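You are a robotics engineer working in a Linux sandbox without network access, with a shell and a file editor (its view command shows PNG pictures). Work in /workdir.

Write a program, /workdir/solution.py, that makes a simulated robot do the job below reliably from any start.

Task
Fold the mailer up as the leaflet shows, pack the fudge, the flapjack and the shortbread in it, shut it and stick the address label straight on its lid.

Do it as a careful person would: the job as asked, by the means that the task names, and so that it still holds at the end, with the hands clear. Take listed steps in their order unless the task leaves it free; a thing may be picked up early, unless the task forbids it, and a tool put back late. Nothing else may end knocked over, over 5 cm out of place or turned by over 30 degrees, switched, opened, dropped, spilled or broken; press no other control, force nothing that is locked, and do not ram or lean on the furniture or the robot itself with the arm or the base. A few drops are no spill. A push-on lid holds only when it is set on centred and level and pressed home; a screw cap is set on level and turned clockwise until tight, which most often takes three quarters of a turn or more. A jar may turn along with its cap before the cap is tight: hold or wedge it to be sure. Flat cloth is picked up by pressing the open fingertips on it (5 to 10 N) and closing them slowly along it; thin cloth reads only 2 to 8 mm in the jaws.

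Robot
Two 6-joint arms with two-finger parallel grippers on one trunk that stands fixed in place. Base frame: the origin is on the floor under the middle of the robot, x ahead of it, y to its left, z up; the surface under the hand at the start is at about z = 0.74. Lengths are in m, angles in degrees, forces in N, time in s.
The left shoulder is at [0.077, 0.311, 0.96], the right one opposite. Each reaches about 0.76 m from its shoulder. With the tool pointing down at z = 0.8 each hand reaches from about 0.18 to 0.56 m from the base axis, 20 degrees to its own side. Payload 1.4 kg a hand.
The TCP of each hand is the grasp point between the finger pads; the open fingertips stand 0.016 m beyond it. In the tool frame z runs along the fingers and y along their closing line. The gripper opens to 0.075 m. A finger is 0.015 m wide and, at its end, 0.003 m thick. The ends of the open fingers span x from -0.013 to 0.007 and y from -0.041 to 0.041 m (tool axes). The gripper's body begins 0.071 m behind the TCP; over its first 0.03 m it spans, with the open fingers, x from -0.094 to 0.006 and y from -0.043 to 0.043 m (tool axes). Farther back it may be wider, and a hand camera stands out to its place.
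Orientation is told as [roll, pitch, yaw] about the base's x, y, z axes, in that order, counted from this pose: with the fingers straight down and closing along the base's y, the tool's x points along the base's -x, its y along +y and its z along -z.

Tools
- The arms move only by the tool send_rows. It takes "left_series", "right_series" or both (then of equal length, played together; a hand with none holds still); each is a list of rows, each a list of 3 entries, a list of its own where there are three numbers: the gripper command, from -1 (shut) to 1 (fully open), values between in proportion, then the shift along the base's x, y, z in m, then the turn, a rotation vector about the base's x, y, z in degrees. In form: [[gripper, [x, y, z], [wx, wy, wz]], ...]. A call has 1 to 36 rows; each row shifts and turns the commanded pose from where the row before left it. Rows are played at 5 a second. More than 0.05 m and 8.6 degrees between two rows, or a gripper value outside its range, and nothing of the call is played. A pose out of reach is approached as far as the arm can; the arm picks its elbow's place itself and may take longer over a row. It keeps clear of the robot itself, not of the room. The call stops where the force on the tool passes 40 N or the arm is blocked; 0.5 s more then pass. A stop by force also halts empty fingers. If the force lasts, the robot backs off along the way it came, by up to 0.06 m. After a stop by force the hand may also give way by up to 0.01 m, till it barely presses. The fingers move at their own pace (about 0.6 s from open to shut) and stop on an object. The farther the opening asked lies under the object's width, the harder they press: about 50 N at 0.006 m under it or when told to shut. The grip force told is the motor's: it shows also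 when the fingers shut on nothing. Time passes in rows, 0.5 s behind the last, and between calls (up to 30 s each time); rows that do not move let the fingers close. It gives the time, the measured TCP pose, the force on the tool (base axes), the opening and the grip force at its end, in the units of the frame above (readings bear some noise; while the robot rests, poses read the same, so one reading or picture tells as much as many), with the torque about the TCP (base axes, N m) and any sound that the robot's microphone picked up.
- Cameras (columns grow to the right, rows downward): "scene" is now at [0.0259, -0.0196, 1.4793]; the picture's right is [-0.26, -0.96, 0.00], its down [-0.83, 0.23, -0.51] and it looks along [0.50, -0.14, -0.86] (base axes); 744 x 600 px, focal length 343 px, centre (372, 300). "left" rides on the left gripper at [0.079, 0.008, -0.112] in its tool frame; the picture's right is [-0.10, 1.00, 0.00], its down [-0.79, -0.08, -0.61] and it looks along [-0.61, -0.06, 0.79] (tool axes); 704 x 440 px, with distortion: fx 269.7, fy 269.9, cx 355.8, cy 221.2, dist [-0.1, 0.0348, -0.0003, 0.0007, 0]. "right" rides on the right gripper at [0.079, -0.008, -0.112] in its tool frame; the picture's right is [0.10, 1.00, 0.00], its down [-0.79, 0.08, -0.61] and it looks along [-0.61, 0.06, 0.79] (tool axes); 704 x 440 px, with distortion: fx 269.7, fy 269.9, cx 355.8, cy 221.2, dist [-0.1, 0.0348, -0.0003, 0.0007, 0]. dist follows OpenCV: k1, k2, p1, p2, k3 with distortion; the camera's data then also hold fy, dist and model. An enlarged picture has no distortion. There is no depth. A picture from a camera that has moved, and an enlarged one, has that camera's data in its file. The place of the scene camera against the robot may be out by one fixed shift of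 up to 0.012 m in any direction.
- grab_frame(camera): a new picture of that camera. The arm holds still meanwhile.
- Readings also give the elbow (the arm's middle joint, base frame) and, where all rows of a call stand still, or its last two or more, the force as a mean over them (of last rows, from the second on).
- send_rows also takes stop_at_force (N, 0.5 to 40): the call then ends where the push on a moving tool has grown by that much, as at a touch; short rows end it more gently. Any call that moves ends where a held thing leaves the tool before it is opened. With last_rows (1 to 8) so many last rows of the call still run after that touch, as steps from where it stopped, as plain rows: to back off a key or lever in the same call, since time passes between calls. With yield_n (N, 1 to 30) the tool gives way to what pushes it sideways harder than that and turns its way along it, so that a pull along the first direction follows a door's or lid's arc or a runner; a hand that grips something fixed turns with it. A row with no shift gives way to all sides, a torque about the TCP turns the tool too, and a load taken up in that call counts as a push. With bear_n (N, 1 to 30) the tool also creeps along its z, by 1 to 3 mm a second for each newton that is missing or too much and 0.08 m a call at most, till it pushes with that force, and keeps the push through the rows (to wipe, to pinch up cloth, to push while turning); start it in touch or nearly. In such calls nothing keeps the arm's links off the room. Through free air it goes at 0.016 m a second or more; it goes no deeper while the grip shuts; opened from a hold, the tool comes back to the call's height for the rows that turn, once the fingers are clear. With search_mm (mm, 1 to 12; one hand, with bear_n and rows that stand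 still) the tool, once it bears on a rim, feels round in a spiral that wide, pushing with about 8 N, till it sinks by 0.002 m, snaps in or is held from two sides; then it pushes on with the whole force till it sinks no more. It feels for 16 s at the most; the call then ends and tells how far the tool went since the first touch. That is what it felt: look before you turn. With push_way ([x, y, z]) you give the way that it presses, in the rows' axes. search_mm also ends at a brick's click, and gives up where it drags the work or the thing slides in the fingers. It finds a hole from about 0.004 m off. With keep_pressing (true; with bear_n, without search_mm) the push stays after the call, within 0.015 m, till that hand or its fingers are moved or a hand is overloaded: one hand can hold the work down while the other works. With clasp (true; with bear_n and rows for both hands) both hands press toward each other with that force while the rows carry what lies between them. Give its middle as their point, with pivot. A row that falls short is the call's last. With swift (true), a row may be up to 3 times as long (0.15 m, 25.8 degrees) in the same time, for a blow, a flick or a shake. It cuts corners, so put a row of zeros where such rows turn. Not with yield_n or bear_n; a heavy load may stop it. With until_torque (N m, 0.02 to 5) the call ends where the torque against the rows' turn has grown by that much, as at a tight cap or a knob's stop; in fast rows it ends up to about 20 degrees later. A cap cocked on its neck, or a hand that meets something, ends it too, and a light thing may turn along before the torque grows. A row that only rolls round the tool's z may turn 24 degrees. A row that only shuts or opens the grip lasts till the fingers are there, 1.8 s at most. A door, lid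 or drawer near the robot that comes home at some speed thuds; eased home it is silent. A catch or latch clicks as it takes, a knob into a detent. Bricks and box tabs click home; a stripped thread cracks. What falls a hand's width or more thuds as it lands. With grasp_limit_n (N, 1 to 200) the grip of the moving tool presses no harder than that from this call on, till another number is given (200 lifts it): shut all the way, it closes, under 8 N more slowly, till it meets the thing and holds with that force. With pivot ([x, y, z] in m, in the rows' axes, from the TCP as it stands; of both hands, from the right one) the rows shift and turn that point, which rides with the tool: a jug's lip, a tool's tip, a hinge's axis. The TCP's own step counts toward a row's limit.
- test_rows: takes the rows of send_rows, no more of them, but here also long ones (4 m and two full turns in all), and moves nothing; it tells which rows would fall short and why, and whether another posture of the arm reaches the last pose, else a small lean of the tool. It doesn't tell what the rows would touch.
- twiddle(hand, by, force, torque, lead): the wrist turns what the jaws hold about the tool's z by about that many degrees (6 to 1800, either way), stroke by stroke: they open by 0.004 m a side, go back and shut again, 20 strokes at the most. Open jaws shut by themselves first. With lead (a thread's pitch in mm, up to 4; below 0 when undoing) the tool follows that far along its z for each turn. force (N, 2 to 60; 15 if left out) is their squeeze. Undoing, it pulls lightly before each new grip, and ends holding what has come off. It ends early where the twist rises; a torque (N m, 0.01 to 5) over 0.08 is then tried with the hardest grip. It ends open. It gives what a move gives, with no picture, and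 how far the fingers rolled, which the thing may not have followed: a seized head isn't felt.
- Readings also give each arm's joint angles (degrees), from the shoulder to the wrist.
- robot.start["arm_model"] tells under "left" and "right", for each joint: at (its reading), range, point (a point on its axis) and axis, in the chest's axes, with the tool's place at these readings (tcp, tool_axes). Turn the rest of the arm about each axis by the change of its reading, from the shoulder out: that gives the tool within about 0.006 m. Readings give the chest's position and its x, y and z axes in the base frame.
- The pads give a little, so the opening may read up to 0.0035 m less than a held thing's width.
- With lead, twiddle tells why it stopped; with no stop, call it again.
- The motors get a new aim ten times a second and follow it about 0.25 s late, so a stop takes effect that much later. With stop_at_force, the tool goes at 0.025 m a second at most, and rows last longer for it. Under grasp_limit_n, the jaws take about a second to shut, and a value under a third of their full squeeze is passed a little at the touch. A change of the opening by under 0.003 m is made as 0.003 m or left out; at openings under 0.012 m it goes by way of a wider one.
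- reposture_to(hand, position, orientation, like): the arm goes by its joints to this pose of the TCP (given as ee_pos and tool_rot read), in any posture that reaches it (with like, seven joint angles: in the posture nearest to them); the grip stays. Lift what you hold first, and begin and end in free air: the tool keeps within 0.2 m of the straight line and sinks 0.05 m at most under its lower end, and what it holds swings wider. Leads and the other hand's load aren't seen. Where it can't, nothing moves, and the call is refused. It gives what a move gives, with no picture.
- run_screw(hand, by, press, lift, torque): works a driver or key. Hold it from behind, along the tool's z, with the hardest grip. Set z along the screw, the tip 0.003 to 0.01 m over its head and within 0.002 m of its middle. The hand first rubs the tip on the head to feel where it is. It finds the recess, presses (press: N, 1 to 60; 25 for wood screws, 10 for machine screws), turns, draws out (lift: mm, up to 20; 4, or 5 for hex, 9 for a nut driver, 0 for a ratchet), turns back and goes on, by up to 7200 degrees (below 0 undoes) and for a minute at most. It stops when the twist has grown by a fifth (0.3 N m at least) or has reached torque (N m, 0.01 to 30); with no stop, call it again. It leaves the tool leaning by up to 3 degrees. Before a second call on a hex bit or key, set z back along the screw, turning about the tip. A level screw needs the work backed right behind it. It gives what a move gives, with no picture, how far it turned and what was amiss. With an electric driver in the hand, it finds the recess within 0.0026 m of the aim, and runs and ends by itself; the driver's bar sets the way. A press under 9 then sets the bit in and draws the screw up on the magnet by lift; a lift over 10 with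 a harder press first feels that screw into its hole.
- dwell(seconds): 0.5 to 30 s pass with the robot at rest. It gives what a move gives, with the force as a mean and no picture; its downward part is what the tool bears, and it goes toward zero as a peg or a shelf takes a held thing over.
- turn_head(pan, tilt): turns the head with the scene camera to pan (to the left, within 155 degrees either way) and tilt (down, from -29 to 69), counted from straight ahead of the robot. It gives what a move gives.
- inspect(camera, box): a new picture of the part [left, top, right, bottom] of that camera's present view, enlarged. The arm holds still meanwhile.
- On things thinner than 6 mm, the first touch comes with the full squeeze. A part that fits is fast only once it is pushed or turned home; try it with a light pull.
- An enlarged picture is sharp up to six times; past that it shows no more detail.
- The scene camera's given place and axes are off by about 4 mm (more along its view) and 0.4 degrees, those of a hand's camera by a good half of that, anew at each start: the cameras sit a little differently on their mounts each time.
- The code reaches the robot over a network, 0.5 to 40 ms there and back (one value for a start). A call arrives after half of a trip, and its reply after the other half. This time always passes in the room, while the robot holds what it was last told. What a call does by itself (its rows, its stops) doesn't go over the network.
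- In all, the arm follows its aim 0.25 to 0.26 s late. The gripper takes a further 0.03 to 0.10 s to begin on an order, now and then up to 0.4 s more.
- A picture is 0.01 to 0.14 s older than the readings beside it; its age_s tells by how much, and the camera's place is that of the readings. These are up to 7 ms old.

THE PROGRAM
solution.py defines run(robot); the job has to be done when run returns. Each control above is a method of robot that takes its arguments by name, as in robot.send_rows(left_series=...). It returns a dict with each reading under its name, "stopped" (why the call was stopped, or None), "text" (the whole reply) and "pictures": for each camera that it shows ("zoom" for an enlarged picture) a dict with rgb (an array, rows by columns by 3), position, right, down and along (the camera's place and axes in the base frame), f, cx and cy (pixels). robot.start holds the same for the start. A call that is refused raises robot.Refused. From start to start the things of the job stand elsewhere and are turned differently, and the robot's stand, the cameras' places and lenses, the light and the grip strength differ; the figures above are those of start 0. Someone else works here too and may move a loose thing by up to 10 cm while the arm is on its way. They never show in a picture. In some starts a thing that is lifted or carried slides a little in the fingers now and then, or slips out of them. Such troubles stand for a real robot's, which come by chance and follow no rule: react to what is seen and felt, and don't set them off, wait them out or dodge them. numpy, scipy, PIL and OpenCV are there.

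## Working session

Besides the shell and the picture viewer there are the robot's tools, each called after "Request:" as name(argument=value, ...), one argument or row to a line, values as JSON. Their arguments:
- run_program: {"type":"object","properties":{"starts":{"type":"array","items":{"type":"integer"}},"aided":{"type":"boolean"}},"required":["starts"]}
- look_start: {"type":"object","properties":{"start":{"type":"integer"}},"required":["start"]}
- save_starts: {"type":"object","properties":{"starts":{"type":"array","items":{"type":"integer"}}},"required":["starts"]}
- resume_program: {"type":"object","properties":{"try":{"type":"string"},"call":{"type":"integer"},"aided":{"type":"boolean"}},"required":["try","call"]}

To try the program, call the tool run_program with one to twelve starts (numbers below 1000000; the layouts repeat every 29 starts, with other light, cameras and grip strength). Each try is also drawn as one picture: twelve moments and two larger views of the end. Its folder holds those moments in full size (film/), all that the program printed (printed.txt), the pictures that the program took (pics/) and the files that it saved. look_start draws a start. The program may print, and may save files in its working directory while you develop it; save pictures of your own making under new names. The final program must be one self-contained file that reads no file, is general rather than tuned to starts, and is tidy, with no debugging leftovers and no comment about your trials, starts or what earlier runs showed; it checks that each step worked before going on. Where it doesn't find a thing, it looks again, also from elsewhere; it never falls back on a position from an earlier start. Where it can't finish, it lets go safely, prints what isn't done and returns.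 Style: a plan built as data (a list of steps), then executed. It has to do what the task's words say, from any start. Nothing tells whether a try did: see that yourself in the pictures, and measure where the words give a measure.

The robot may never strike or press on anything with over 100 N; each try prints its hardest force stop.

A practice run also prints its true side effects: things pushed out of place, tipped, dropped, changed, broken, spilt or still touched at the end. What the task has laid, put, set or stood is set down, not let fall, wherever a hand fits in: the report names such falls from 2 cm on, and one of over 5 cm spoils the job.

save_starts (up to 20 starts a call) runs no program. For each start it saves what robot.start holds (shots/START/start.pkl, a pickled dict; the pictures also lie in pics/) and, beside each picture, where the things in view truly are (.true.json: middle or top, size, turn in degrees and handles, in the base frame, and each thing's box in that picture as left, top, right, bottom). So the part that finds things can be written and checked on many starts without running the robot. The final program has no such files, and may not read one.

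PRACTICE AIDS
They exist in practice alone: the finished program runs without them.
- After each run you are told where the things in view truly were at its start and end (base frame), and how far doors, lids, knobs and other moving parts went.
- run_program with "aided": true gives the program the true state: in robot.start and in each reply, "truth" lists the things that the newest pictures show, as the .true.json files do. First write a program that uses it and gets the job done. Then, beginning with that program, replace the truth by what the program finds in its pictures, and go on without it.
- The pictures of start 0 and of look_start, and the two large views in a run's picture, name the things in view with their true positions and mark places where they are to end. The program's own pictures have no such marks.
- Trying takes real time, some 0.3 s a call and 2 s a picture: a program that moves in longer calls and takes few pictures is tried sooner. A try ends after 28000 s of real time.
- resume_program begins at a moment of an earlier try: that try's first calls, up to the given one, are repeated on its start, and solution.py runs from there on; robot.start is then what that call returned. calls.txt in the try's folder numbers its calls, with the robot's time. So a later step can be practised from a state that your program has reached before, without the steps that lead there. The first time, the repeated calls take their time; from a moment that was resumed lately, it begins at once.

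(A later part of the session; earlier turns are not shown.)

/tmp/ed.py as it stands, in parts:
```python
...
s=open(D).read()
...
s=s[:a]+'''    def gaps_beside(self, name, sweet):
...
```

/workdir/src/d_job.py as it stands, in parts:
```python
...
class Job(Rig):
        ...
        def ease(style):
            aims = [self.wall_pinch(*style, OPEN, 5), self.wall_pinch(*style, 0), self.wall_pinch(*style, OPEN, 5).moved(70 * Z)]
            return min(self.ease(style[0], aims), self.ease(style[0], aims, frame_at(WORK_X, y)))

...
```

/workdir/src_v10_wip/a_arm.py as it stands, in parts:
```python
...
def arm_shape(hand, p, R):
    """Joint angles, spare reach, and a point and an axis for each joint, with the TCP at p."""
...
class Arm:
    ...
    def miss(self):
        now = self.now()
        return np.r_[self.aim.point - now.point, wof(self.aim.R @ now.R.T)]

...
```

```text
truly, at the end (base frame, m): mailer middle [0.462, -0.034, 0.741], turned -90.0 degrees; shortbread middle [0.462, -0.035, 0.751], turned -1.0 degrees; address label middle [0.464, -0.055, 0.81], turned -90.0 degrees; label feeder middle [0.428, -0.334, 0.777], turned -91.0 degrees; home bakes board middle [0.488, 0.363, 0.744], turned 77.0 degrees; orange t-shirt middle [0.321, 0.561, 0.751], its own corners (two of the hem, then the upper outer ends) [[0.44, 0.585, 0.753], [0.438, 0.52, 0.749], [0.352, 0.491, 0.749], [0.353, 0.634, 0.751]], the middle of its top edge [0.446, 0.564, 0.748], 27% lying open; mailer right wall top middle [0.463, -0.129, 0.811], turned to 87.5 degrees (shut 90.0, open 0.0); mailer right front ear middle [0.428, -0.129, 0.775], turned to 89.5 degrees (shut 90.0, open 0.0); mailer right outer wall middle [0.463, -0.132, 0.776], turned to 89.6 degrees (shut 90.0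, open 0.0); mailer right inner wall middle [0.463, -0.126, 0.777], turned to 92.9 degrees (shut 90.0, open 0.0); mailer right lid wing middle [0.463, -0.122, 0.782], turned to 88.1 degrees (shut 90.0, open 0.0); mailer left wall top middle [0.461, 0.061, 0.811], turned to 81.9 degrees (shut 90.0, open 0.0); mailer left front ear middle [0.427, 0.061, 0.775], turned to 89.6 degrees (shut 90.0, open 0.0); mailer left outer wall middle [0.461, 0.065, 0.776], turned to 89.7 degrees (shut 90.0, open 0.0); mailer left inner wall middle [0.461, 0.058, 0.777], turned to 97.4 degrees (shut 90.0, open 0.0); mailer left lid wing middle [0.462, 0.054, 0.782], turned to 89.1 degrees (shut 90.0, open 0.0)
truly, parts that move: mailer right front ear turns from 90 (shut) to 0 (open) degrees: -0 at the start, -0.2 to 144.7 on the way, 89.5 at the end; mailer right outer wall turns from 90 (shut) to 0 (open) degrees: 0 at the start, -2.1 to 90.3 on the way, 89.6 at the end; mailer right wall top turns from 90 (shut) to 0 (open) degrees: 0 at the start, -0.1 to 99 on the way, 87.5 at the end; mailer right inner wall turns from 90 (shut) to 0 (open) degrees: 0 at the start, -0.1 to 110.7 on the way, 92.9 at the end; mailer front wall turns from 90 (shut) to 0 (open) degrees: 0 at the start, -37.6 to 91.5 on the way, 89.2 at the end; mailer right back ear turns from 90 (shut) to 0 (open) degrees: 0 at the start, -21.4 to 163.2 on the way, 89.6 at the end; mailer back wall turns from 90 (shut) to 0 (open) degrees: -0 at the start, -0.1 to 151.2 on the way, 91.1 at the end; mailer left front ear turns from 90 (shut) to 0 (open) degrees: -0 at the start, -0 to 139.7 on the way, 89.6 at the end
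The label lies 0.1 degrees off straight.
The mailer is folded, packed, shut and labelled.

start 279: the program ran to its end; ended at 671 s after 395 calls; force stops 0; side effects: none; picture: runs/125_start279/film.png
truly, at the start (base frame, m): mailer middle [0.356, -0.034, 0.741], turned -85.0 degrees; fudge middle [0.351, 0.298, 0.756], turned -84.0 degrees; mailer inside top [0.36, -0.034, 0.743], turned -85.0 degrees; flapjack middle [0.437, 0.311, 0.756], turned -81.0 degrees; shortbread middle [0.523, 0.324, 0.756], turned -78.0 degrees; address label middle [0.333, -0.431, 0.815], turned -97.0 degrees; mailer front wall middle [0.261, -0.042, 0.741], turned to 0.0 degrees (shut 90.0, open 0.0); mailer right outer wall middle [0.367, -0.167, 0.741], turned to 0.0 degrees (shut 90.0, open 0.0); mailer right front ear middle [0.272, -0.164, 0.741], turned to -0.0 degrees (shut 90.0, open 0.0); mailer left inner wall middle [0.339, 0.173, 0.741], turned to 0.0 degrees (shut 90.0, open 0.0); mailer left wall top middle [0.342, 0.136, 0.741], turned to 0.0 degrees (shut 90.0, open 0.0); mailer right wall top middle [0.37, -0.205, 0.741], turned to 0.0 degrees (shut 90.0, open 0.0); mailer back wall middle [0.452, -0.027, 0.741], turned to -0.0 degrees (shut 90.0, open 0.0); mailer left outer wall middle [0.345, 0.098, 0.741], turned to 0.0 degrees (shut 90.0, open 0.0); mailer right back ear middle [0.46, -0.149, 0.741], turned to 0.0 degrees (shut 90.0, open 0.0); mailer right inner wall middle [0.373, -0.242, 0.741], turned to 0.0 degrees (shut 90.0, open 0.0)
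truly, at the end (base frame, m): mailer middle [0.444, -0.025, 0.741], turned -90.0 degrees; shortbread middle [0.444, -0.027, 0.751], turned 0.0 degrees; address label middle [0.445, -0.045, 0.81], turned -90.0 degrees; label feeder middle [0.371, -0.436, 0.777], turned -97.0 degrees; orange t-shirt middle [0.321, 0.511, 0.751], its own corners (two of the hem, then the upper outer ends) [[0.44, 0.535, 0.753], [0.438, 0.47, 0.749], [0.352, 0.441, 0.749], [0.353, 0.584, 0.751]], the middle of its top edge [0.446, 0.514, 0.748], 27% lying open; home bakes board middle [0.437, 0.311, 0.744], turned -81.0 degrees; mailer right wall top middle [0.444, -0.12, 0.81], turned to 90.5 degrees (shut 90.0, open 0.0); mailer right front ear middle [0.41, -0.12, 0.775], turned to 89.5 degrees (shut 90.0, open 0.0); mailer right outer wall middle [0.444, -0.123, 0.776], turned to 89.6 degrees (shut 90.0, open 0.0); mailer right lid wing middle [0.445, -0.112, 0.782], turned to 88.1 degrees (shut 90.0, open 0.0); mailer right inner wall middle [0.444, -0.117, 0.776], turned to 89.8 degrees (shut 90.0, open 0.0); mailer left wall top middle [0.443, 0.071, 0.811], turned to 82.5 degrees (shut 90.0, open 0.0); mailer left front ear middle [0.409, 0.07, 0.775], turned to 89.5 degrees (shut 90.0, open 0.0); mailer left outer wall middle [0.443, 0.074, 0.776], turned to 89.6 degrees (shut 90.0, open 0.0); mailer left inner wall middle [0.443, 0.067, 0.777], turned to 96.9 degrees (shut 90.0, open 0.0); mailer left lid wing middle [0.444, 0.063, 0.782], turned to 89.1 degrees (shut 90.0, open 0.0)
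truly, parts that move: mailer front wall turns from 90 (shut) to 0 (open) degrees: 0 at the start, -36.7 to 91.1 on the way, 89.3 at the end; mailer right outer wall turns from 90 (shut) to 0 (open) degrees: 0 at the start, -1.9 to 90.3 on the way, 89.6 at the end; mailer right front ear turns from 90 (shut) to 0 (open) degrees: -0 at the start, -0 to 143.6 on the way, 89.5 at the end; mailer left inner wall turns from 90 (shut) to 0 (open) degrees: 0 at the start, 0 to 111.3 on the way, 96.9 at the end; mailer left wall top turns from 90 (shut) to 0 (open) degrees: 0 at the start, 0 to 99.4 on the way, 82.5 at the end; mailer right wall top turns from 90 (shut) to 0 (open) degrees: 0 at the start, -0.1 to 99.1 on the way, 90.5 at the end; mailer back wall turns from 90 (shut) to 0 (open) degrees: -0 at the start, -0.1 to 151.2 on the way, 91.1 at the end; mailer left outer wall turns from 90 (shut) to 0 (open) degrees: 0 at the start, -1.7 to 90.3 on the way, 89.6 at the end
The label lies 1.2 degrees off straight.
The mailer is folded, packed, shut and labelled.

start 280: the program ran to its end; ended at 659 s after 388 calls; force stops 0; side effects: none; picture: runs/125_start280/film.png
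truly, at the start (base frame, m): mailer middle [0.4, -0.084, 0.741], turned -85.0 degrees; fudge middle [0.374, 0.257, 0.756], turned -100.0 degrees; mailer inside top [0.404, -0.084, 0.743], turned -85.0 degrees; flapjack middle [0.46, 0.247, 0.756], turned -97.0 degrees; shortbread middle [0.547, 0.237, 0.756], turned -94.0 degrees; address label middle [0.432, -0.418, 0.815], turned -95.0 degrees; mailer front wall middle [0.304, -0.093, 0.741], turned to 0.0 degrees (shut 90.0, open 0.0); mailer right front ear middle [0.317, -0.215, 0.741], turned to -0.0 degrees (shut 90.0, open 0.0); orange t-shirt middle [0.371, 0.461, 0.751], its own corners (two of the hem, then the upper outer ends) [[0.49, 0.485, 0.753], [0.488, 0.42, 0.749], [0.402, 0.391, 0.749], [0.403, 0.534, 0.751]], the middle of its top edge [0.496, 0.464, 0.748], 27% lying open; mailer right outer wall middle [0.412, -0.217, 0.741], turned to 0.0 degrees (shut 90.0, open 0.0); mailer left front ear middle [0.294, 0.029, 0.741], turned to -0.0 degrees (shut 90.0, open 0.0); mailer right wall top middle [0.416, -0.254, 0.741], turned to 0.0 degrees (shut 90.0, open 0.0); mailer left outer wall middle [0.387, 0.048, 0.741], turned to 0.0 degrees (shut 90.0, open 0.0); mailer back wall middle [0.495, -0.075, 0.741], turned to -0.0 degrees (shut 90.0, open 0.0); mailer right inner wall middle [0.42, -0.291, 0.741], turned to 0.0 degrees (shut 90.0, open 0.0); mailer right back ear middle [0.506, -0.197, 0.741], turned to 0.0 degrees (shut 90.0, open 0.0)
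truly, at the end (base frame, m): mailer middle [0.447, -0.031, 0.741], turned -91.0 degrees; mailer inside top [0.451, -0.031, 0.743], turned -91.0 degrees; shortbread middle [0.455, -0.034, 0.751], turned -1.0 degrees; address label middle [0.452, -0.053, 0.81], turned -91.0 degrees; orange t-shirt middle [0.371, 0.461, 0.751], its own corners (two of the hem, then the upper outer ends) [[0.49, 0.485, 0.753], [0.488, 0.42, 0.749], [0.402, 0.391, 0.749], [0.403, 0.534, 0.751]], the middle of its top edge [0.496, 0.464, 0.748], 27% lying open; label feeder middle [0.47, -0.422, 0.777], turned -95.0 degrees; home bakes board middle [0.46, 0.247, 0.744], turned -97.0 degrees; mailer right wall top middle [0.445, -0.127, 0.811], turned to 83.6 degrees (shut 90.0, open 0.0); mailer right front ear middle [0.411, -0.126, 0.775], turned to 89.6 degrees (shut 90.0, open 0.0); mailer right outer wall middle [0.445, -0.13, 0.776], turned to 89.7 degrees (shut 90.0, open 0.0); mailer right inner wall middle [0.445, -0.123, 0.777], turned to 96.7 degrees (shut 90.0, open 0.0); mailer right lid wing middle [0.446, -0.119, 0.782], turned to 88.2 degrees (shut 90.0, open 0.0); mailer left wall top middle [0.448, 0.064, 0.811], turned to 85.7 degrees (shut 90.0, open 0.0); mailer left front ear middle [0.414, 0.064, 0.775], turned to 89.6 degrees (shut 90.0, open 0.0); mailer left outer wall middle [0.448, 0.067, 0.776], turned to 89.7 degrees (shut 90.0, open 0.0); mailer left inner wall middle [0.448, 0.06, 0.777], turned to 94.5 degrees (shut 90.0, open 0.0)
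truly, parts that move: mailer front wall turns from 90 (shut) to 0 (open) degrees: 0 at the start, -36.9 to 91.2 on the way, 89.2 at the end; mailer right front ear turns from 90 (shut) to 0 (open) degrees: -0 at the start, -0 to 142 on the way, 89.6 at the end; mailer right outer wall turns from 90 (shut) to 0 (open) degrees: 0 at the start, -2.3 to 90.4 on the way, 89.7 at the end; mailer left front ear turns from 90 (shut) to 0 (open) degrees: -0 at the start, -0 to 141 on the way, 89.6 at the end; mailer right wall top turns from 90 (shut) to 0 (open) degrees: 0 at the start, -0.1 to 99.3 on the way, 83.6 at the end; mailer left outer wall turns from 90 (shut) to 0 (open) degrees: 0 at the start, -1.7 to 90.3 on the way, 89.7 at the end; mailer back wall turns from 90 (shut) to 0 (open) degrees: -0 at the start, -0.1 to 150.5 on the way, 91.1 at the end; mailer right inner wall turns from 90 (shut) to 0 (open) degrees: 0 at the start, -0.1 to 106.1 on the way, 96.7 at the end
The label lies 0.3 degrees off straight.
The mailer is folded, packed, shut and labelled.

start 281: the program ran to its end; ended at 588 s after 367 calls; force stops 0; side effects: none; picture: runs/125_start281/film.png
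truly, at the start (base frame, m): mailer middle [0.454, -0.004, 0.741], turned -116.0 degrees; fudge middle [0.443, 0.372, 0.756], turned -98.0 degrees; mailer inside top [0.458, -0.006, 0.743], turned -116.0 degrees; flapjack middle [0.529, 0.365, 0.756], turned -95.0 degrees; shortbread middle [0.616, 0.358, 0.756], turned -92.0 degrees; address label middle [0.483, -0.347, 0.815], turned -64.0 degrees; orange t-shirt middle [0.421, 0.561, 0.751], its own corners (two of the hem, then the upper outer ends) [[0.54, 0.585, 0.753], [0.538, 0.52, 0.749], [0.452, 0.491, 0.749], [0.453, 0.634, 0.751]], the middle of its top edge [0.546, 0.564, 0.748], 27% lying open; label feeder middle [0.518, -0.331, 0.777], turned -64.0 degrees; mailer right inner wall middle [0.363, -0.191, 0.741], turned to 0.0 degrees (shut 90.0, open 0.0); mailer right wall top middle [0.379, -0.157, 0.741], turned to 0.0 degrees (shut 90.0, open 0.0); mailer right outer wall middle [0.396, -0.123, 0.741], turned to 0.0 degrees (shut 90.0, open 0.0); home bakes board middle [0.529, 0.365, 0.744], turned -95.0 degrees; mailer right back ear middle [0.485, -0.156, 0.741], turned to 0.0 degrees (shut 90.0, open 0.0); mailer right front ear middle [0.315, -0.073, 0.741], turned to -0.0 degrees (shut 90.0, open 0.0); mailer right lid wing middle [0.576, -0.189, 0.741], turned to 0.0 degrees (shut 90.0, open 0.0)
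truly, at the end (base frame, m): mailer middle [0.372, -0.055, 0.741], turned -91.0 degrees; fudge middle [0.368, -0.104, 0.751], turned 178.0 degrees; mailer inside top [0.376, -0.055, 0.743], turned -91.0 degrees; flapjack middle [0.378, 0.005, 0.751], turned 178.0 degrees; shortbread middle [0.547, 0.357, 0.756], turned -92.0 degrees; address label middle [0.483, -0.347, 0.815], turned -64.0 degrees; mailer right lid wing middle [0.435, -0.169, 0.871], turned to 0.2 degrees (shut 90.0, open 0.0); mailer right wall top middle [0.371, -0.15, 0.811], turned to 80.5 degrees (shut 90.0, open 0.0); mailer right outer wall middle [0.371, -0.154, 0.776], turned to 89.7 degrees (shut 90.0, open 0.0); mailer right inner wall middle [0.371, -0.146, 0.778], turned to 98.8 degrees (shut 90.0, open 0.0); label feeder middle [0.518, -0.331, 0.777], turned -64.0 degrees; orange t-shirt middle [0.421, 0.561, 0.751], its own corners (two of the hem, then the upper outer ends) [[0.54, 0.585, 0.753], [0.538, 0.52, 0.749], [0.452, 0.491, 0.749], [0.453, 0.634, 0.751]], the middle of its top edge [0.546, 0.564, 0.748], 27% lying open; home bakes board middle [0.53, 0.365, 0.744], turned -95.0 degrees; mailer tuck flap middle [0.439, -0.056, 0.961], turned to -0.6 degrees (shut 90.0, open 0.0); mailer left lid wing middle [0.437, 0.057, 0.871], turned to 1.0 degrees (shut 90.0, open 0.0); mailer lid middle [0.436, -0.056, 0.87], turned to -0.8 degrees (shut 90.0, open 0.0)
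truly, parts that move: mailer right inner wall turns from 90 (shut) to 0 (open) degrees: 0 at the start, -0.2 to 103.4 on the way, 98.8 at the end; mailer right wall top turns from 90 (shut) to 0 (open) degrees: 0 at the start, -0.1 to 99.3 on the way, 80.5 at the end; mailer right outer wall turns from 90 (shut) to 0 (open) degrees: 0 at the start, -1.9 to 90.4 on the way, 89.7 at the end; mailer right back ear turns from 90 (shut) to 0 (open) degrees: 0 at the start, -20.6 to 163.7 on the way, 89.6 at the end; mailer right front ear turns from 90 (shut) to 0 (open) degrees: -0 at the start, -0 to 142.6 on the way, 89.6 at the end; mailer right lid wing turns from 90 (shut) to 0 (open) degrees: 0 at the start, 0 to 0.3 on the way, 0.2 at the end; mailer left front ear turns from 90 (shut) to 0 (open) degrees: -0 at the start, -0 to 138.5 on the way, 89.6 at the end; mailer left inner wall turns from 90 (shut) to 0 (open) degrees: 0 at the start, 0 to 110.2 on the way, 98.3 at the end
Trying to pack the fudge: the fudge is not firmly in the jaws.
Trying to pack the shortbread: the arm was stopped: out of reach.
Trying to pack the shortbread: the arm was stopped: out of reach.
Trying to pack the shortbread: the arm was stopped: out of reach.
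Trying to pack the shortbread: the arm was stopped: out of reach.
Trying to pack the shortbread: the arm was stopped: out of reach.
Trying to pack the shortbread: the arm was stopped: out of reach.
Not done: pack the shortbread; bring the mailer between the hands; fold the tuck flap; tuck in the wings; tuck in the flap and shut the lid; stick the label on; rub the label down

start 282: the program ran to its end; ended at 682 s after 397 calls; force stops 0; side effects: none; picture: runs/125_start282/film.png
truly, at the start (base frame, m): mailer middle [0.385, 0.051, 0.741], turned -112.0 degrees; fudge middle [0.38, 0.371, 0.756], turned -103.0 degrees; mailer inside top [0.389, 0.05, 0.743], turned -112.0 degrees; flapjack middle [0.466, 0.355, 0.756], turned -100.0 degrees; shortbread middle [0.551, 0.34, 0.756], turned -97.0 degrees; address label middle [0.445, -0.359, 0.815], turned -101.0 degrees; mailer right front ear middle [0.252, -0.027, 0.741], turned to -0.0 degrees (shut 90.0, open 0.0); mailer right outer wall middle [0.336, -0.072, 0.741], turned to 0.0 degrees (shut 90.0, open 0.0); mailer right wall top middle [0.322, -0.107, 0.741], turned to 0.0 degrees (shut 90.0, open 0.0); orange t-shirt middle [0.371, 0.561, 0.751], its own corners (two of the hem, then the upper outer ends) [[0.49, 0.585, 0.753], [0.488, 0.52, 0.749], [0.402, 0.491, 0.749], [0.403, 0.634, 0.751]], the middle of its top edge [0.496, 0.564, 0.748], 27% lying open; mailer right inner wall middle [0.308, -0.142, 0.741], turned to 0.0 degrees (shut 90.0, open 0.0); mailer front wall middle [0.296, 0.087, 0.741], turned to 0.0 degrees (shut 90.0, open 0.0); mailer right back ear middle [0.428, -0.098, 0.741], turned to 0.0 degrees (shut 90.0, open 0.0); mailer back wall middle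 [0.474, 0.016, 0.741], turned to -0.0 degrees (shut 90.0, open 0.0); mailer left front ear middle [0.343, 0.2, 0.741], turned to -0.0 degrees (shut 90.0, open 0.0); mailer right lid wing middle [0.521, -0.124, 0.741], turned to 0.0 degrees (shut 90.0, open 0.0)
truly, at the end (base frame, m): mailer middle [0.455, -0.046, 0.741], turned -90.0 degrees; shortbread middle [0.455, -0.042, 0.751], turned -179.0 degrees; address label middle [0.457, -0.067, 0.81], turned -90.0 degrees; home bakes board middle [0.466, 0.356, 0.744], turned -100.0 degrees; label feeder middle [0.482, -0.367, 0.777], turned -101.0 degrees; orange t-shirt middle [0.371, 0.561, 0.751], its own corners (two of the hem, then the upper outer ends) [[0.49, 0.585, 0.753], [0.488, 0.52, 0.749], [0.402, 0.491, 0.749], [0.403, 0.634, 0.751]], the middle of its top edge [0.496, 0.564, 0.748], 27% lying open; mailer right wall top middle [0.455, -0.141, 0.811], turned to 82.6 degrees (shut 90.0, open 0.0); mailer right front ear middle [0.42, -0.141, 0.775], turned to 89.6 degrees (shut 90.0, open 0.0); mailer right outer wall middle [0.454, -0.144, 0.776], turned to 89.7 degrees (shut 90.0, open 0.0); mailer right inner wall middle [0.455, -0.138, 0.777], turned to 97.7 degrees (shut 90.0, open 0.0); mailer right lid wing middle [0.455, -0.134, 0.782], turned to 88.1 degrees (shut 90.0, open 0.0); mailer left wall top middle [0.456, 0.049, 0.811], turned to 82.1 degrees (shut 90.0, open 0.0); mailer left front ear middle [0.421, 0.05, 0.775], turned to 89.6 degrees (shut 90.0, open 0.0); mailer left outer wall middle [0.456, 0.053, 0.776], turned to 89.7 degrees (shut 90.0, open 0.0); mailer left inner wall middle [0.456, 0.046, 0.777], turned to 97.6 degrees (shut 90.0, open 0.0); mailer left lid wing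 middle [0.456, 0.042, 0.782], turned to 88.8 degrees (shut 90.0, open 0.0)
truly, parts that move: mailer right front ear turns from 90 (shut) to 0 (open) degrees: -0 at the start, -0.2 to 143.6 on the way, 89.6 at the end; mailer right outer wall turns from 90 (shut) to 0 (open) degrees: 0 at the start, -2 to 90.4 on the way, 89.7 at the end; mailer right wall top turns from 90 (shut) to 0 (open) degrees: 0 at the start, 0 to 99.1 on the way, 82.6 at the end; mailer right inner wall turns from 90 (shut) to 0 (open) degrees: 0 at the start, 0 to 109.9 on the way, 97.7 at the end; mailer front wall turns from 90 (shut) to 0 (open) degrees: 0 at the start, -36.7 to 91.3 on the way, 89.2 at the end; mailer right back ear turns from 90 (shut) to 0 (open) degrees: 0 at the start, -24 to 165.3 on the way, 89.6 at the end; mailer back wall turns from 90 (shut) to 0 (open) degrees: -0 at the start, -0.1 to 152.3 on the way, 91.1 at the end; mailer left front ear turns from 90 (shut) to 0 (open) degrees: -0 at the start, -0 to 136.3 on the way, 89.6 at the end
The label lies 1.2 degrees off straight.
The mailer is folded, packed, shut and labelled.

start 283: the program ran to its end; ended at 683 s after 412 calls; force stops 0; side effects: none; picture: runs/125_start283/film.png
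truly, at the start (base frame, m): mailer middle [0.45, -0.088, 0.741], turned -109.0 degrees; fudge middle [0.563, 0.306, 0.756], turned 78.0 degrees; mailer inside top [0.454, -0.09, 0.743], turned -109.0 degrees; flapjack middle [0.478, 0.319, 0.756], turned 81.0 degrees; shortbread middle [0.392, 0.333, 0.756], turned 84.0 degrees; address label middle [0.444, -0.428, 0.815], turned -79.0 degrees; mailer right front ear middle [0.32, -0.172, 0.741], turned to -0.0 degrees (shut 90.0, open 0.0); mailer front wall middle [0.36, -0.056, 0.741], turned to 0.0 degrees (shut 90.0, open 0.0); mailer right outer wall middle [0.405, -0.214, 0.741], turned to 0.0 degrees (shut 90.0, open 0.0); mailer right wall top middle [0.393, -0.25, 0.741], turned to 0.0 degrees (shut 90.0, open 0.0); orange t-shirt middle [0.421, 0.511, 0.751], its own corners (two of the hem, then the upper outer ends) [[0.54, 0.535, 0.753], [0.538, 0.47, 0.749], [0.452, 0.441, 0.749], [0.453, 0.584, 0.751]], the middle of its top edge [0.546, 0.514, 0.748], 27% lying open; mailer right inner wall middle [0.38, -0.285, 0.741], turned to 0.0 degrees (shut 90.0, open 0.0); mailer left front ear middle [0.401, 0.059, 0.741], turned to -0.0 degrees (shut 90.0, open 0.0); mailer right back ear middle [0.498, -0.236, 0.741], turned to 0.0 degrees (shut 90.0, open 0.0); mailer back wall middle [0.541, -0.121, 0.741], turned to -0.0 degrees (shut 90.0, open 0.0); mailer left outer wall middle [0.494, 0.037, 0.741], turned to 0.0 degrees (shut 90.0, open 0.0)
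truly, at the end (base frame, m): mailer middle [0.444, -0.034, 0.741], turned -93.0 degrees; mailer inside top [0.448, -0.034, 0.743], turned -93.0 degrees; shortbread middle [0.449, -0.033, 0.751], turned 176.0 degrees; address label middle [0.443, -0.058, 0.81], turned -93.0 degrees; label feeder middle [0.482, -0.421, 0.777], turned -79.0 degrees; home bakes board middle [0.478, 0.319, 0.744], turned 81.0 degrees; orange t-shirt middle [0.421, 0.511, 0.751], its own corners (two of the hem, then the upper outer ends) [[0.54, 0.535, 0.753], [0.538, 0.47, 0.749], [0.452, 0.441, 0.749], [0.453, 0.584, 0.751]], the middle of its top edge [0.546, 0.514, 0.748], 27% lying open; mailer right wall top middle [0.439, -0.129, 0.811], turned to 89.1 degrees (shut 90.0, open 0.0); mailer right front ear middle [0.404, -0.127, 0.775], turned to 89.5 degrees (shut 90.0, open 0.0); mailer right outer wall middle [0.439, -0.132, 0.776], turned to 89.6 degrees (shut 90.0, open 0.0); mailer right inner wall middle [0.439, -0.126, 0.777], turned to 91.3 degrees (shut 90.0, open 0.0); mailer right lid wing middle [0.44, -0.122, 0.782], turned to 88.1 degrees (shut 90.0, open 0.0); mailer left wall top middle [0.448, 0.061, 0.811], turned to 87.4 degrees (shut 90.0, open 0.0); mailer left front ear middle [0.414, 0.063, 0.775], turned to 89.5 degrees (shut 90.0, open 0.0); mailer left outer wall middle [0.449, 0.064, 0.776], turned to 89.6 degrees (shut 90.0, open 0.0); mailer left inner wall middle [0.448, 0.058, 0.777], turned to 92.7 degrees (shut 90.0, open 0.0)
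truly, parts that move: mailer right front ear turns from 90 (shut) to 0 (open) degrees: -0 at the start, -0.2 to 142.7 on the way, 89.5 at the end; mailer front wall turns from 90 (shut) to 0 (open) degrees: 0 at the start, -36.7 to 91.1 on the way, 89.2 at the end; mailer right outer wall turns from 90 (shut) to 0 (open) degrees: 0 at the start, -2.1 to 90.4 on the way, 89.6 at the end; mailer right wall top turns from 90 (shut) to 0 (open) degrees: 0 at the start, 0 to 99.6 on the way, 89.1 at the end; mailer right inner wall turns from 90 (shut) to 0 (open) degrees: 0 at the start, 0 to 111 on the way, 91.3 at the end; mailer left front ear turns from 90 (shut) to 0 (open) degrees: -0 at the start, -0 to 136.3 on the way, 89.5 at the end; mailer right back ear turns from 90 (shut) to 0 (open) degrees: 0 at the start, -26.3 to 160.9 on the way, 89.6 at the end; mailer back wall turns from 90 (shut) to 0 (open) degrees: -0 at the start, -0.1 to 153.3 on the way, 91.1 at the end
Trying to pack the shortbread: the fingers have not got past the shortbread.
The label lies 0.1 degrees off straight.
The mailer is folded, packed, shut and labelled.

start 284: the program ran to its end; ended at 677 s after 396 calls; force stops 0; side effects: none; picture: runs/125_start284/film.png
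truly, at the start (base frame, m): mailer middle [0.361, -0.069, 0.741], turned -114.0 degrees; fudge middle [0.325, 0.246, 0.756], turned -92.0 degrees; mailer inside top [0.365, -0.071, 0.743], turned -114.0 degrees; flapjack middle [0.412, 0.247, 0.756], turned -89.0 degrees; shortbread middle [0.499, 0.248, 0.756], turned -86.0 degrees; address label middle [0.401, -0.394, 0.815], turned -119.0 degrees; home bakes board middle [0.412, 0.247, 0.744], turned -89.0 degrees; mailer left front ear middle [0.325, 0.081, 0.741], turned to -0.0 degrees (shut 90.0, open 0.0); mailer left inner wall middle [0.447, 0.121, 0.741], turned to 0.0 degrees (shut 90.0, open 0.0); mailer left wall top middle [0.431, 0.087, 0.741], turned to 0.0 degrees (shut 90.0, open 0.0); mailer right outer wall middle [0.307, -0.191, 0.741], turned to 0.0 degrees (shut 90.0, open 0.0); mailer left outer wall middle [0.416, 0.052, 0.741], turned to 0.0 degrees (shut 90.0, open 0.0); mailer right front ear middle [0.225, -0.142, 0.741], turned to -0.0 degrees (shut 90.0, open 0.0); mailer front wall middle [0.274, -0.03, 0.741], turned to 0.0 degrees (shut 90.0, open 0.0); mailer right wall top middle [0.292, -0.225, 0.741], turned to 0.0 degrees (shut 90.0, open 0.0); mailer right back ear middle [0.398, -0.22, 0.741], turned to 0.0 degrees (shut 90.0, open 0.0)
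truly, at the end (base frame, m): mailer middle [0.449, -0.033, 0.741], turned -94.0 degrees; mailer inside top [0.453, -0.033, 0.743], turned -94.0 degrees; shortbread middle [0.452, -0.037, 0.751], turned -5.0 degrees; address label middle [0.446, -0.054, 0.81], turned -94.0 degrees; orange t-shirt middle [0.321, 0.461, 0.751], its own corners (two of the hem, then the upper outer ends) [[0.44, 0.485, 0.753], [0.438, 0.42, 0.749], [0.352, 0.391, 0.749], [0.353, 0.534, 0.751]], the middle of its top edge [0.446, 0.464, 0.748], 27% lying open; label feeder middle [0.435, -0.413, 0.777], turned -118.0 degrees; home bakes board middle [0.412, 0.247, 0.744], turned -89.0 degrees; mailer right wall top middle [0.443, -0.128, 0.811], turned to 86.3 degrees (shut 90.0, open 0.0); mailer right front ear middle [0.408, -0.125, 0.775], turned to 89.5 degrees (shut 90.0, open 0.0); mailer right outer wall middle [0.442, -0.131, 0.776], turned to 89.6 degrees (shut 90.0, open 0.0); mailer right inner wall middle [0.443, -0.124, 0.777], turned to 94.0 degrees (shut 90.0, open 0.0); mailer right lid wing middle [0.444, -0.12, 0.782], turned to 88.2 degrees (shut 90.0, open 0.0); mailer left wall top middle [0.456, 0.062, 0.811], turned to 85.3 degrees (shut 90.0, open 0.0); mailer left front ear middle [0.422, 0.065, 0.775], turned to 89.5 degrees (shut 90.0, open 0.0); mailer left outer wall middle [0.457, 0.066, 0.776], turned to 89.6 degrees (shut 90.0, open 0.0); mailer left inner wall middle [0.456, 0.059, 0.777], turned to 94.5 degrees (shut 90.0, open 0.0)
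truly, parts that move: mailer left front ear turns from 90 (shut) to 0 (open) degrees: -0 at the start, -0 to 136.1 on the way, 89.5 at the end; mailer left inner wall turns from 90 (shut) to 0 (open) degrees: 0 at the start, -0.1 to 111.1 on the way, 94.5 at the end; mailer left wall top turns from 90 (shut) to 0 (open) degrees: 0 at the start, -0.1 to 99.4 on the way, 85.3 at the end; mailer right outer wall turns from 90 (shut) to 0 (open) degrees: 0 at the start, -2.1 to 90.4 on the way, 89.6 at the end; mailer left outer wall turns from 90 (shut) to 0 (open) degrees: 0 at the start, -1.9 to 90.3 on the way, 89.6 at the end; mailer right front ear turns from 90 (shut) to 0 (open) degrees: -0 at the start, -0 to 139 on the way, 89.5 at the end; mailer front wall turns from 90 (shut) to 0 (open) degrees: 0 at the start, -36.5 to 94.4 on the way, 89.3 at the end; mailer right wall top turns from 90 (shut) to 0 (open) degrees: 0 at the start, 0 to 99.2 on the way, 86.3 at the end
The label lies 0.8 degrees off straight.
The mailer is folded, packed, shut and labelled.
```

```bash
cd /workdir && sed -n '255,330p' runs/125_start281/calls.txt | cut -c1-170; ls runs/125_start281
```

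```text
255 449.0 s send_rows
256 450.1 s send_rows
257 452.2 s send_rows
258 452.2 s inspect
259 455.1 s send_rows
260 456.0 s send_rows
261 457.0 s send_rows
262 458.3 s send_rows
263 460.2 s send_rows
264 461.3 s send_rows
265 463.4 s send_rows
266 466.6 s send_rows
267 466.6 s inspect
268 466.7 s grab_frame
269 466.8 s inspect
270 466.9 s inspect
271 470.6 s send_rows
272 475.3 s send_rows
273 478.2 s send_rows
274 478.2 s grab_frame
275 478.3 s inspect
276 478.4 s inspect
277 483.4 s send_rows
278 483.4 s grab_frame
279 485.9 s send_rows
280 487.6 s send_rows
281 488.9 s send_rows
282 490.2 s send_rows
283 493.2 s send_rows
284 493.9 s reposture_to
285 494.7 s send_rows
286 495.4 s reposture_to
287 495.5 s inspect
288 497.1 s send_rows
289 497.1 s inspect
290 497.2 s grab_frame
291 497.3 s inspect
292 497.3 s inspect
293 502.3 s send_rows
294 502.3 s grab_frame
295 504.8 s send_rows
296 506.1 s send_rows
297 507.5 s send_rows
298 508.8 s send_rows
299 511.8 s send_rows
300 512.5 s reposture_to
301 513.2 s send_rows
302 513.9 s reposture_to
303 513.9 s inspect
304 515.6 s send_rows
305 515.6 s inspect
306 515.7 s grab_frame
307 515.8 s inspect
308 515.9 s inspect
309 520.9 s send_rows
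310 520.9 s grab_frame
311 523.3 s send_rows
312 524.6 s send_rows
313 526.1 s send_rows
314 527.4 s send_rows
315 530.3 s send_rows
316 531.1 s reposture_to
317 531.8 s send_rows
318 532.5 s reposture_to
319 532.5 s inspect
320 534.2 s send_rows
321 534.2 s inspect
322 534.3 s grab_frame
323 534.4 s inspect
324 534.4 s inspect
325 539.5 s send_rows
326 539.5 s grab_frame
327 541.9 s send_rows
328 543.2 s send_rows
329 544.6 s send_rows
330 545.9 s send_rows
calls.txt
film
film.png
pics
printed.txt
solution.py
```

View /workdir/runs/125_start281/film.png

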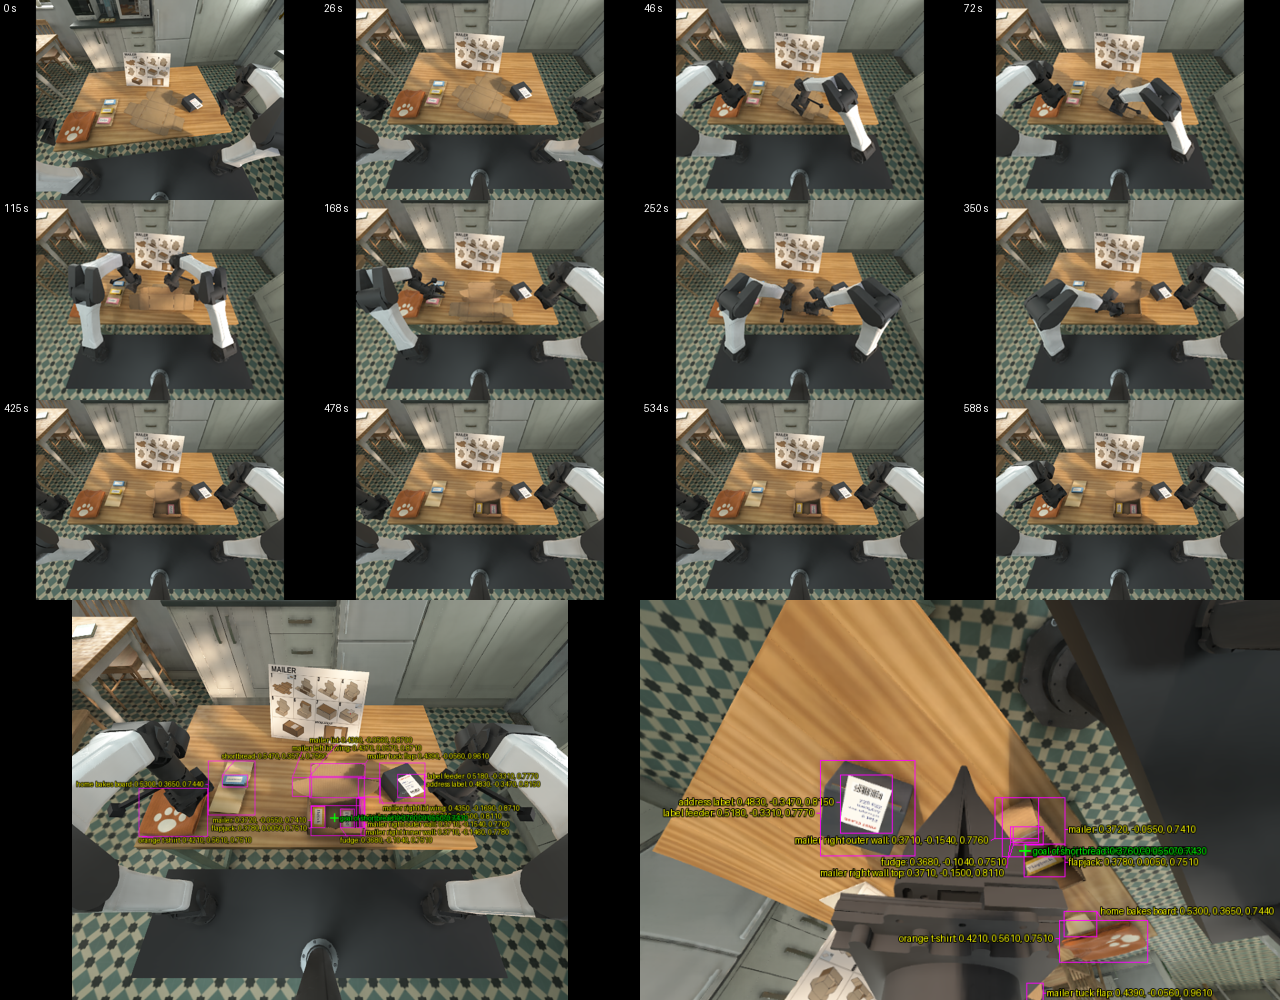

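```bash
cd /workdir && cat > e.py <<'E'
TRIES=2
LAST=15
_m=Dev.move
def move(s, paths, *a, **k):
    import sys
    f=sys._getframe(1)
    try: return _m(s,paths,*a,**k)
    finally:
        if f.f_code.co_name in('pick','settle','hover_over_sweet') and list(paths)==['left'] and len(s.rolled)==2:
            A=s.arm['left']; log('   DBG',f.f_code.co_name,'ease %.1f'%A.ease(A.aim),'trim',A.trim,'told',arm_shape('left',*A.told)[:2],'read',arm_shape('left',*A.read)[:2],'miss',A.miss(),[l for l in s.robot.last['text'].split('\n') if 'reach' in l])
Dev.move=move
E
./mk
```

```text
(no output)
```

Request:
run_program(
  starts=[281],
  aided=true,
)

```text
start 281: the program ran to its end; ended at 490 s after 290 calls; force stops 0; side effects: none; picture: runs/126_start281/film.png
truly, at the start (base frame, m): mailer middle [0.454, -0.004, 0.741], turned -116.0 degrees; fudge middle [0.443, 0.372, 0.756], turned -98.0 degrees; mailer inside top [0.458, -0.006, 0.743], turned -116.0 degrees; flapjack middle [0.529, 0.365, 0.756], turned -95.0 degrees; shortbread middle [0.616, 0.358, 0.756], turned -92.0 degrees; address label middle [0.483, -0.347, 0.815], turned -64.0 degrees; orange t-shirt middle [0.421, 0.561, 0.751], its own corners (two of the hem, then the upper outer ends) [[0.54, 0.585, 0.753], [0.538, 0.52, 0.749], [0.452, 0.491, 0.749], [0.453, 0.634, 0.751]], the middle of its top edge [0.546, 0.564, 0.748], 27% lying open; label feeder middle [0.518, -0.331, 0.777], turned -64.0 degrees; mailer right inner wall middle [0.363, -0.191, 0.741], turned to 0.0 degrees (shut 90.0, open 0.0); mailer right wall top middle [0.379, -0.157, 0.741], turned to 0.0 degrees (shut 90.0, open 0.0); mailer right outer wall middle [0.396, -0.123, 0.741], turned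 to 0.0 degrees (shut 90.0, open 0.0); home bakes board middle [0.529, 0.365, 0.744], turned -95.0 degrees; mailer right back ear middle [0.485, -0.156, 0.741], turned to 0.0 degrees (shut 90.0, open 0.0); mailer right front ear middle [0.315, -0.073, 0.741], turned to -0.0 degrees (shut 90.0, open 0.0); mailer right lid wing middle [0.576, -0.189, 0.741], turned to 0.0 degrees (shut 90.0, open 0.0)
truly, at the end (base frame, m): mailer middle [0.371, -0.053, 0.741], turned -90.0 degrees; fudge middle [0.373, -0.107, 0.751], turned 178.0 degrees; mailer inside top [0.375, -0.053, 0.743], turned -90.0 degrees; flapjack middle [0.381, 0.002, 0.751], turned -5.0 degrees; shortbread middle [0.546, 0.359, 0.756], turned -92.0 degrees; address label middle [0.483, -0.347, 0.815], turned -64.0 degrees; mailer right lid wing middle [0.433, -0.166, 0.871], turned to 0.2 degrees (shut 90.0, open 0.0); mailer right wall top middle [0.37, -0.148, 0.811], turned to 80.5 degrees (shut 90.0, open 0.0); mailer right outer wall middle [0.37, -0.152, 0.776], turned to 89.7 degrees (shut 90.0, open 0.0); mailer right inner wall middle [0.37, -0.144, 0.778], turned to 98.8 degrees (shut 90.0, open 0.0); label feeder middle [0.518, -0.331, 0.777], turned -64.0 degrees; orange t-shirt middle [0.421, 0.561, 0.751], its own corners (two of the hem, then the upper outer ends) [[0.54, 0.585, 0.753], [0.538, 0.52, 0.749], [0.452, 0.491, 0.749], [0.453, 0.634, 0.751]], the middle of its top edge [0.546, 0.564, 0.748], 27% lying open; home bakes board middle [0.529, 0.365, 0.744], turned -95.0 degrees; mailer tuck flap middle [0.436, -0.054, 0.961], turned to -0.2 degrees (shut 90.0, open 0.0); mailer left lid wing middle [0.435, 0.059, 0.871], turned to 1.0 degrees (shut 90.0, open 0.0); mailer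 lid middle [0.434, -0.054, 0.87], turned to -0.6 degrees (shut 90.0, open 0.0)
truly, parts that move: mailer right inner wall turns from 90 (shut) to 0 (open) degrees: 0 at the start, -0.1 to 109.9 on the way, 98.8 at the end; mailer right wall top turns from 90 (shut) to 0 (open) degrees: 0 at the start, -0.1 to 99.3 on the way, 80.5 at the end; mailer right outer wall turns from 90 (shut) to 0 (open) degrees: 0 at the start, -1.8 to 90.4 on the way, 89.7 at the end; mailer right back ear turns from 90 (shut) to 0 (open) degrees: 0 at the start, -21.5 to 163 on the way, 89.6 at the end; mailer right front ear turns from 90 (shut) to 0 (open) degrees: -0 at the start, -0 to 144.5 on the way, 89.6 at the end; mailer right lid wing turns from 90 (shut) to 0 (open) degrees: 0 at the start, 0 to 0.2 on the way, 0.2 at the end; mailer left front ear turns from 90 (shut) to 0 (open) degrees: -0 at the start, -0 to 137.3 on the way, 89.6 at the end; mailer left inner wall turns from 90 (shut) to 0 (open) degrees: 0 at the start, 0 to 105.9 on the way, 87.3 at the end
Trying to pack the shortbread: the arm was stopped: out of reach.
Trying to pack the shortbread: the arm was stopped: out of reach.
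```

```bash
cd /workdir && awk '/== saved 14/,0' runs/126_start281/log.txt | grep -a "DBG\|find_sweet short\|!!\|draw_near" | sed -E 's/array//g; s/np.float64//g; s/ +/ /g; s/([0-9]\.[0-9])[0-9]+/\1/g; s/M\(.*//' | cut -c1-420 | head -24; sed -n '/    def rows/,/^$/p;/def forget_trim/,/^$/p;/    def ease/,/^$/p;/    def withdraw/,/^$/p;/    def park/,/^$/p' src/c_rig.py; grep -a "^cal" runs/126_start281/log.txt
```

```text
 find_sweet shortbread (([619.2, 365. , 756. ]), 90, 1.6)
 find_sweet shortbread (([618. , 363.9, 756. ]), 89, 1.0)
255 444s draw_near:1336 l [-1.2 2.6 -0.1][ 0.4 0.2 -0.2] F[ 2 -11 1] w0.0/42 
 DBG settle ease 27.2 trim [-0.1 -0.3 0.3 0.3 0.1 -0.2] told (([-6.1, 54.2, 73.5, 10.7, 85. , -6.8]), (68.4)) read (([-6.4, 54.8, 72.7, 11. , 84.7, -7. ]), (66.6)) miss [ 0.7 -0.7 1.6 0.3 -0.4 -0. ] []
 DBG settle ease 27.6 trim [-0.2 -0.5 0.6 -0.1 0.3 -0.2] told (([-6. , 54. , 73.8, 10.3, 85.3, -6.8]), (69.1)) read (([-6.3, 54.7, 73.3, 10.5, 84.8, -7.1]), (67.9)) miss [ 1.7 -0.3 3.3 0.2 -0.4 0.1] []
 DBG settle ease 27.5 trim [-0.3 -0.7 0.6 -0.2 0.4 -0.2] told (([-5.9, 53.8, 73.7, 10.2, 85.4, -6.8]), (68.9)) read (([-6.1, 54.6, 72.9, 10.6, 85.1, -7.1]), (67.1)) miss [-0.4 0.1 0.3 -0.1 -0.1 -0. ] []
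259 452s draw_near:1338 l [ 1.1 0.6 -2.6][-0.1 0.2 0.3] F[ 1 0 -2] w0.0/42 
 find_sweet shortbread (([548.1, 364.7, 756. ]), 88, 1.4)
 find_sweet shortbread (([547.8, 364. , 756. ]), 89, 1.0)
 DBG hover_over_sweet ease 11.4 trim [0. 0. 0. 0. 0. 0.] told (([ 1.5, 55. , 57.4, 67.1, 120.4, 88.5]), (36.8)) read (([ 1.6, 55.1, 56.8, 67.3, 120.3, 88.3]), (35.9)) miss [-1.5 1.2 -1.1 0.2 0.1 0.2] []
 find_sweet shortbread (([547.6, 369.7, 756. ]), 88, 2.0)
 DBG pick ease -7.3 trim [0. 0. 0. 0. 0. 0.] told (([ -3.3, 77.8, 14. , 86.4, 102.7, 27.6]), (-0.5)) read (([ -3.3, 77.8, 14. , 86.4, 102.7, 27.6]), (-0.5)) miss [0. 0. 0. 0. 0. 0.] ['left hand out of reach, approached as far as the arm can: row 9 (row 9: joint 4 at its end (1 is at the shoulder); short by 0.0 m and 7.0 degrees)']
!! step 15 pack the shortbread [('pack', 1419), ('pick', 1382), ('move', 1913), ('move', 1842), ('move', 683)] Trouble('the arm was stopped: out of reach')
 find_sweet shortbread (([548.4, 364.9, 756. ]), 89, 1.5)
 find_sweet shortbread (([547.7, 364.3, 756. ]), 89, 0.9)
 DBG hover_over_sweet ease 11.5 trim [0. 0. 0. 0. 0. 0.] told (([ 1.4, 54.9, 57.4, 67.1, 120.4, 88.4]), (36.9)) read (([ 1.5, 55.2, 56. , 68.4, 120.1, 88.5]), (34.5)) miss [-1. 1.3 -3.9 0.3 -0.1 -0.1] []
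 find_sweet shortbread (([547.9, 368.7, 756. ]), 88, 2.1)
 DBG pick ease -6.9 trim [0. 0. 0. 0. 0. 0.] told (([ -3.2, 76.7, 17.7, 85.2, 102.7, 27.5]), (0.2)) read (([ -3.2, 76.7, 17.7, 85.2, 102.7, 27.5]), (0.2)) miss [0. 0. 0. 0. 0. 0.] ["left hand out of reach, approached as far as the arm can: row 9 (row 9: the arm can't take that pose from this posture; short by 0.0 m and 7.0 degrees)"]
!! step 15 pack the shortbread [('pack', 1419), ('pick', 1382), ('move', 1913), ('move', 1842), ('move', 683)] Trouble('the arm was stopped: out of reach')
    def ease(self, hand, aims, frame=None):
        frame = frame or self.frame
        return min(self.arm[hand].ease(frame.out(aim)) for aim in aims)

    def rows(self, queue):
        """The rows of one call that lead through the first aims of the queue, and the aim that each row leads to."""
        told, rows, done = {hand: self.arm[hand].told for hand in queue[0]}, [], []
        for k, aims in enumerate(queue):
            goal = {hand: self.arm[hand].order(aim) for hand, aim in aims.items()}
            steps = {hand: (goal[hand][0] - told[hand][0], wof(goal[hand][1] @ told[hand][1].T)) for hand in aims}
            parts = int(max(max(norm(shift) / 49, norm(swing) / 8.5) for shift, swing in steps.values())) + 1
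            if len(rows) + parts > 36:
                break
            rows += [{hand: [float(np.clip(aims[hand].width / OPEN * 2 - 1, -1, 1)), (shift / parts / 1e3).tolist(), (swing / parts).tolist()]
                      for hand, (shift, swing) in steps.items()}] * parts
            done += [k] * parts
            told = goal
        return rows, done

    def forget_trim(self, *hands):
        for hand in hands:
            self.arm[hand].trim = np.zeros(6)

    def park(self, *hands):
        hands = hands or SIDE
        self.forget_trim(*hands)
        self.move({hand: [Aim(V(SIDE[hand] * 360, 290, 210), axes(-Z, V(SIDE[hand], -1, 0)))] for hand in hands}, ROOM)
        for hand in hands:
            if self.arm[hand].adrift:
                self.anchor(hand)

    def withdraw(self, hand, wider):
        """Opens the jaws by that much, and takes the hand out of the work along its fingers."""
        arm = self.arm[hand]
        arm.relax()
        free = ROOM.into(arm.aim)._replace(width=max(arm.aim.width, min(arm.width + wider, OPEN)))
        out = free.moved(-70 * free.R[:, 2])
        for path in ([free] * 4, [out], [out.moved((210 - out.point[2]) * Z)]) * int(free.point[2] < 190):
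            try:
                self.move({hand: path}, ROOM, step=20)
            except Trouble:
                with suppress(Trouble):
                    self.move({hand: [ROOM.into(arm.aim).moved(V(0, 20 * np.sign(450 - arm.aim.point[0]), 20))]}, ROOM)

cal (array([ 1. ,  0.3, -0.1,  0.1, -0.4, -0.9]), array([-1.5,  2.9,  1.9,  0.1,  0.3, -0.1])) (array([-0. , -0.2,  0.3, -1.8,  1. , -1.4]), array([ 1.4,  1.1, -6.5,  0.3,  0. , -0. ])) [10.7 -2.1  1.3 -0.1  0.1  0.6] (457.3 -1.6|-115.5) 
```

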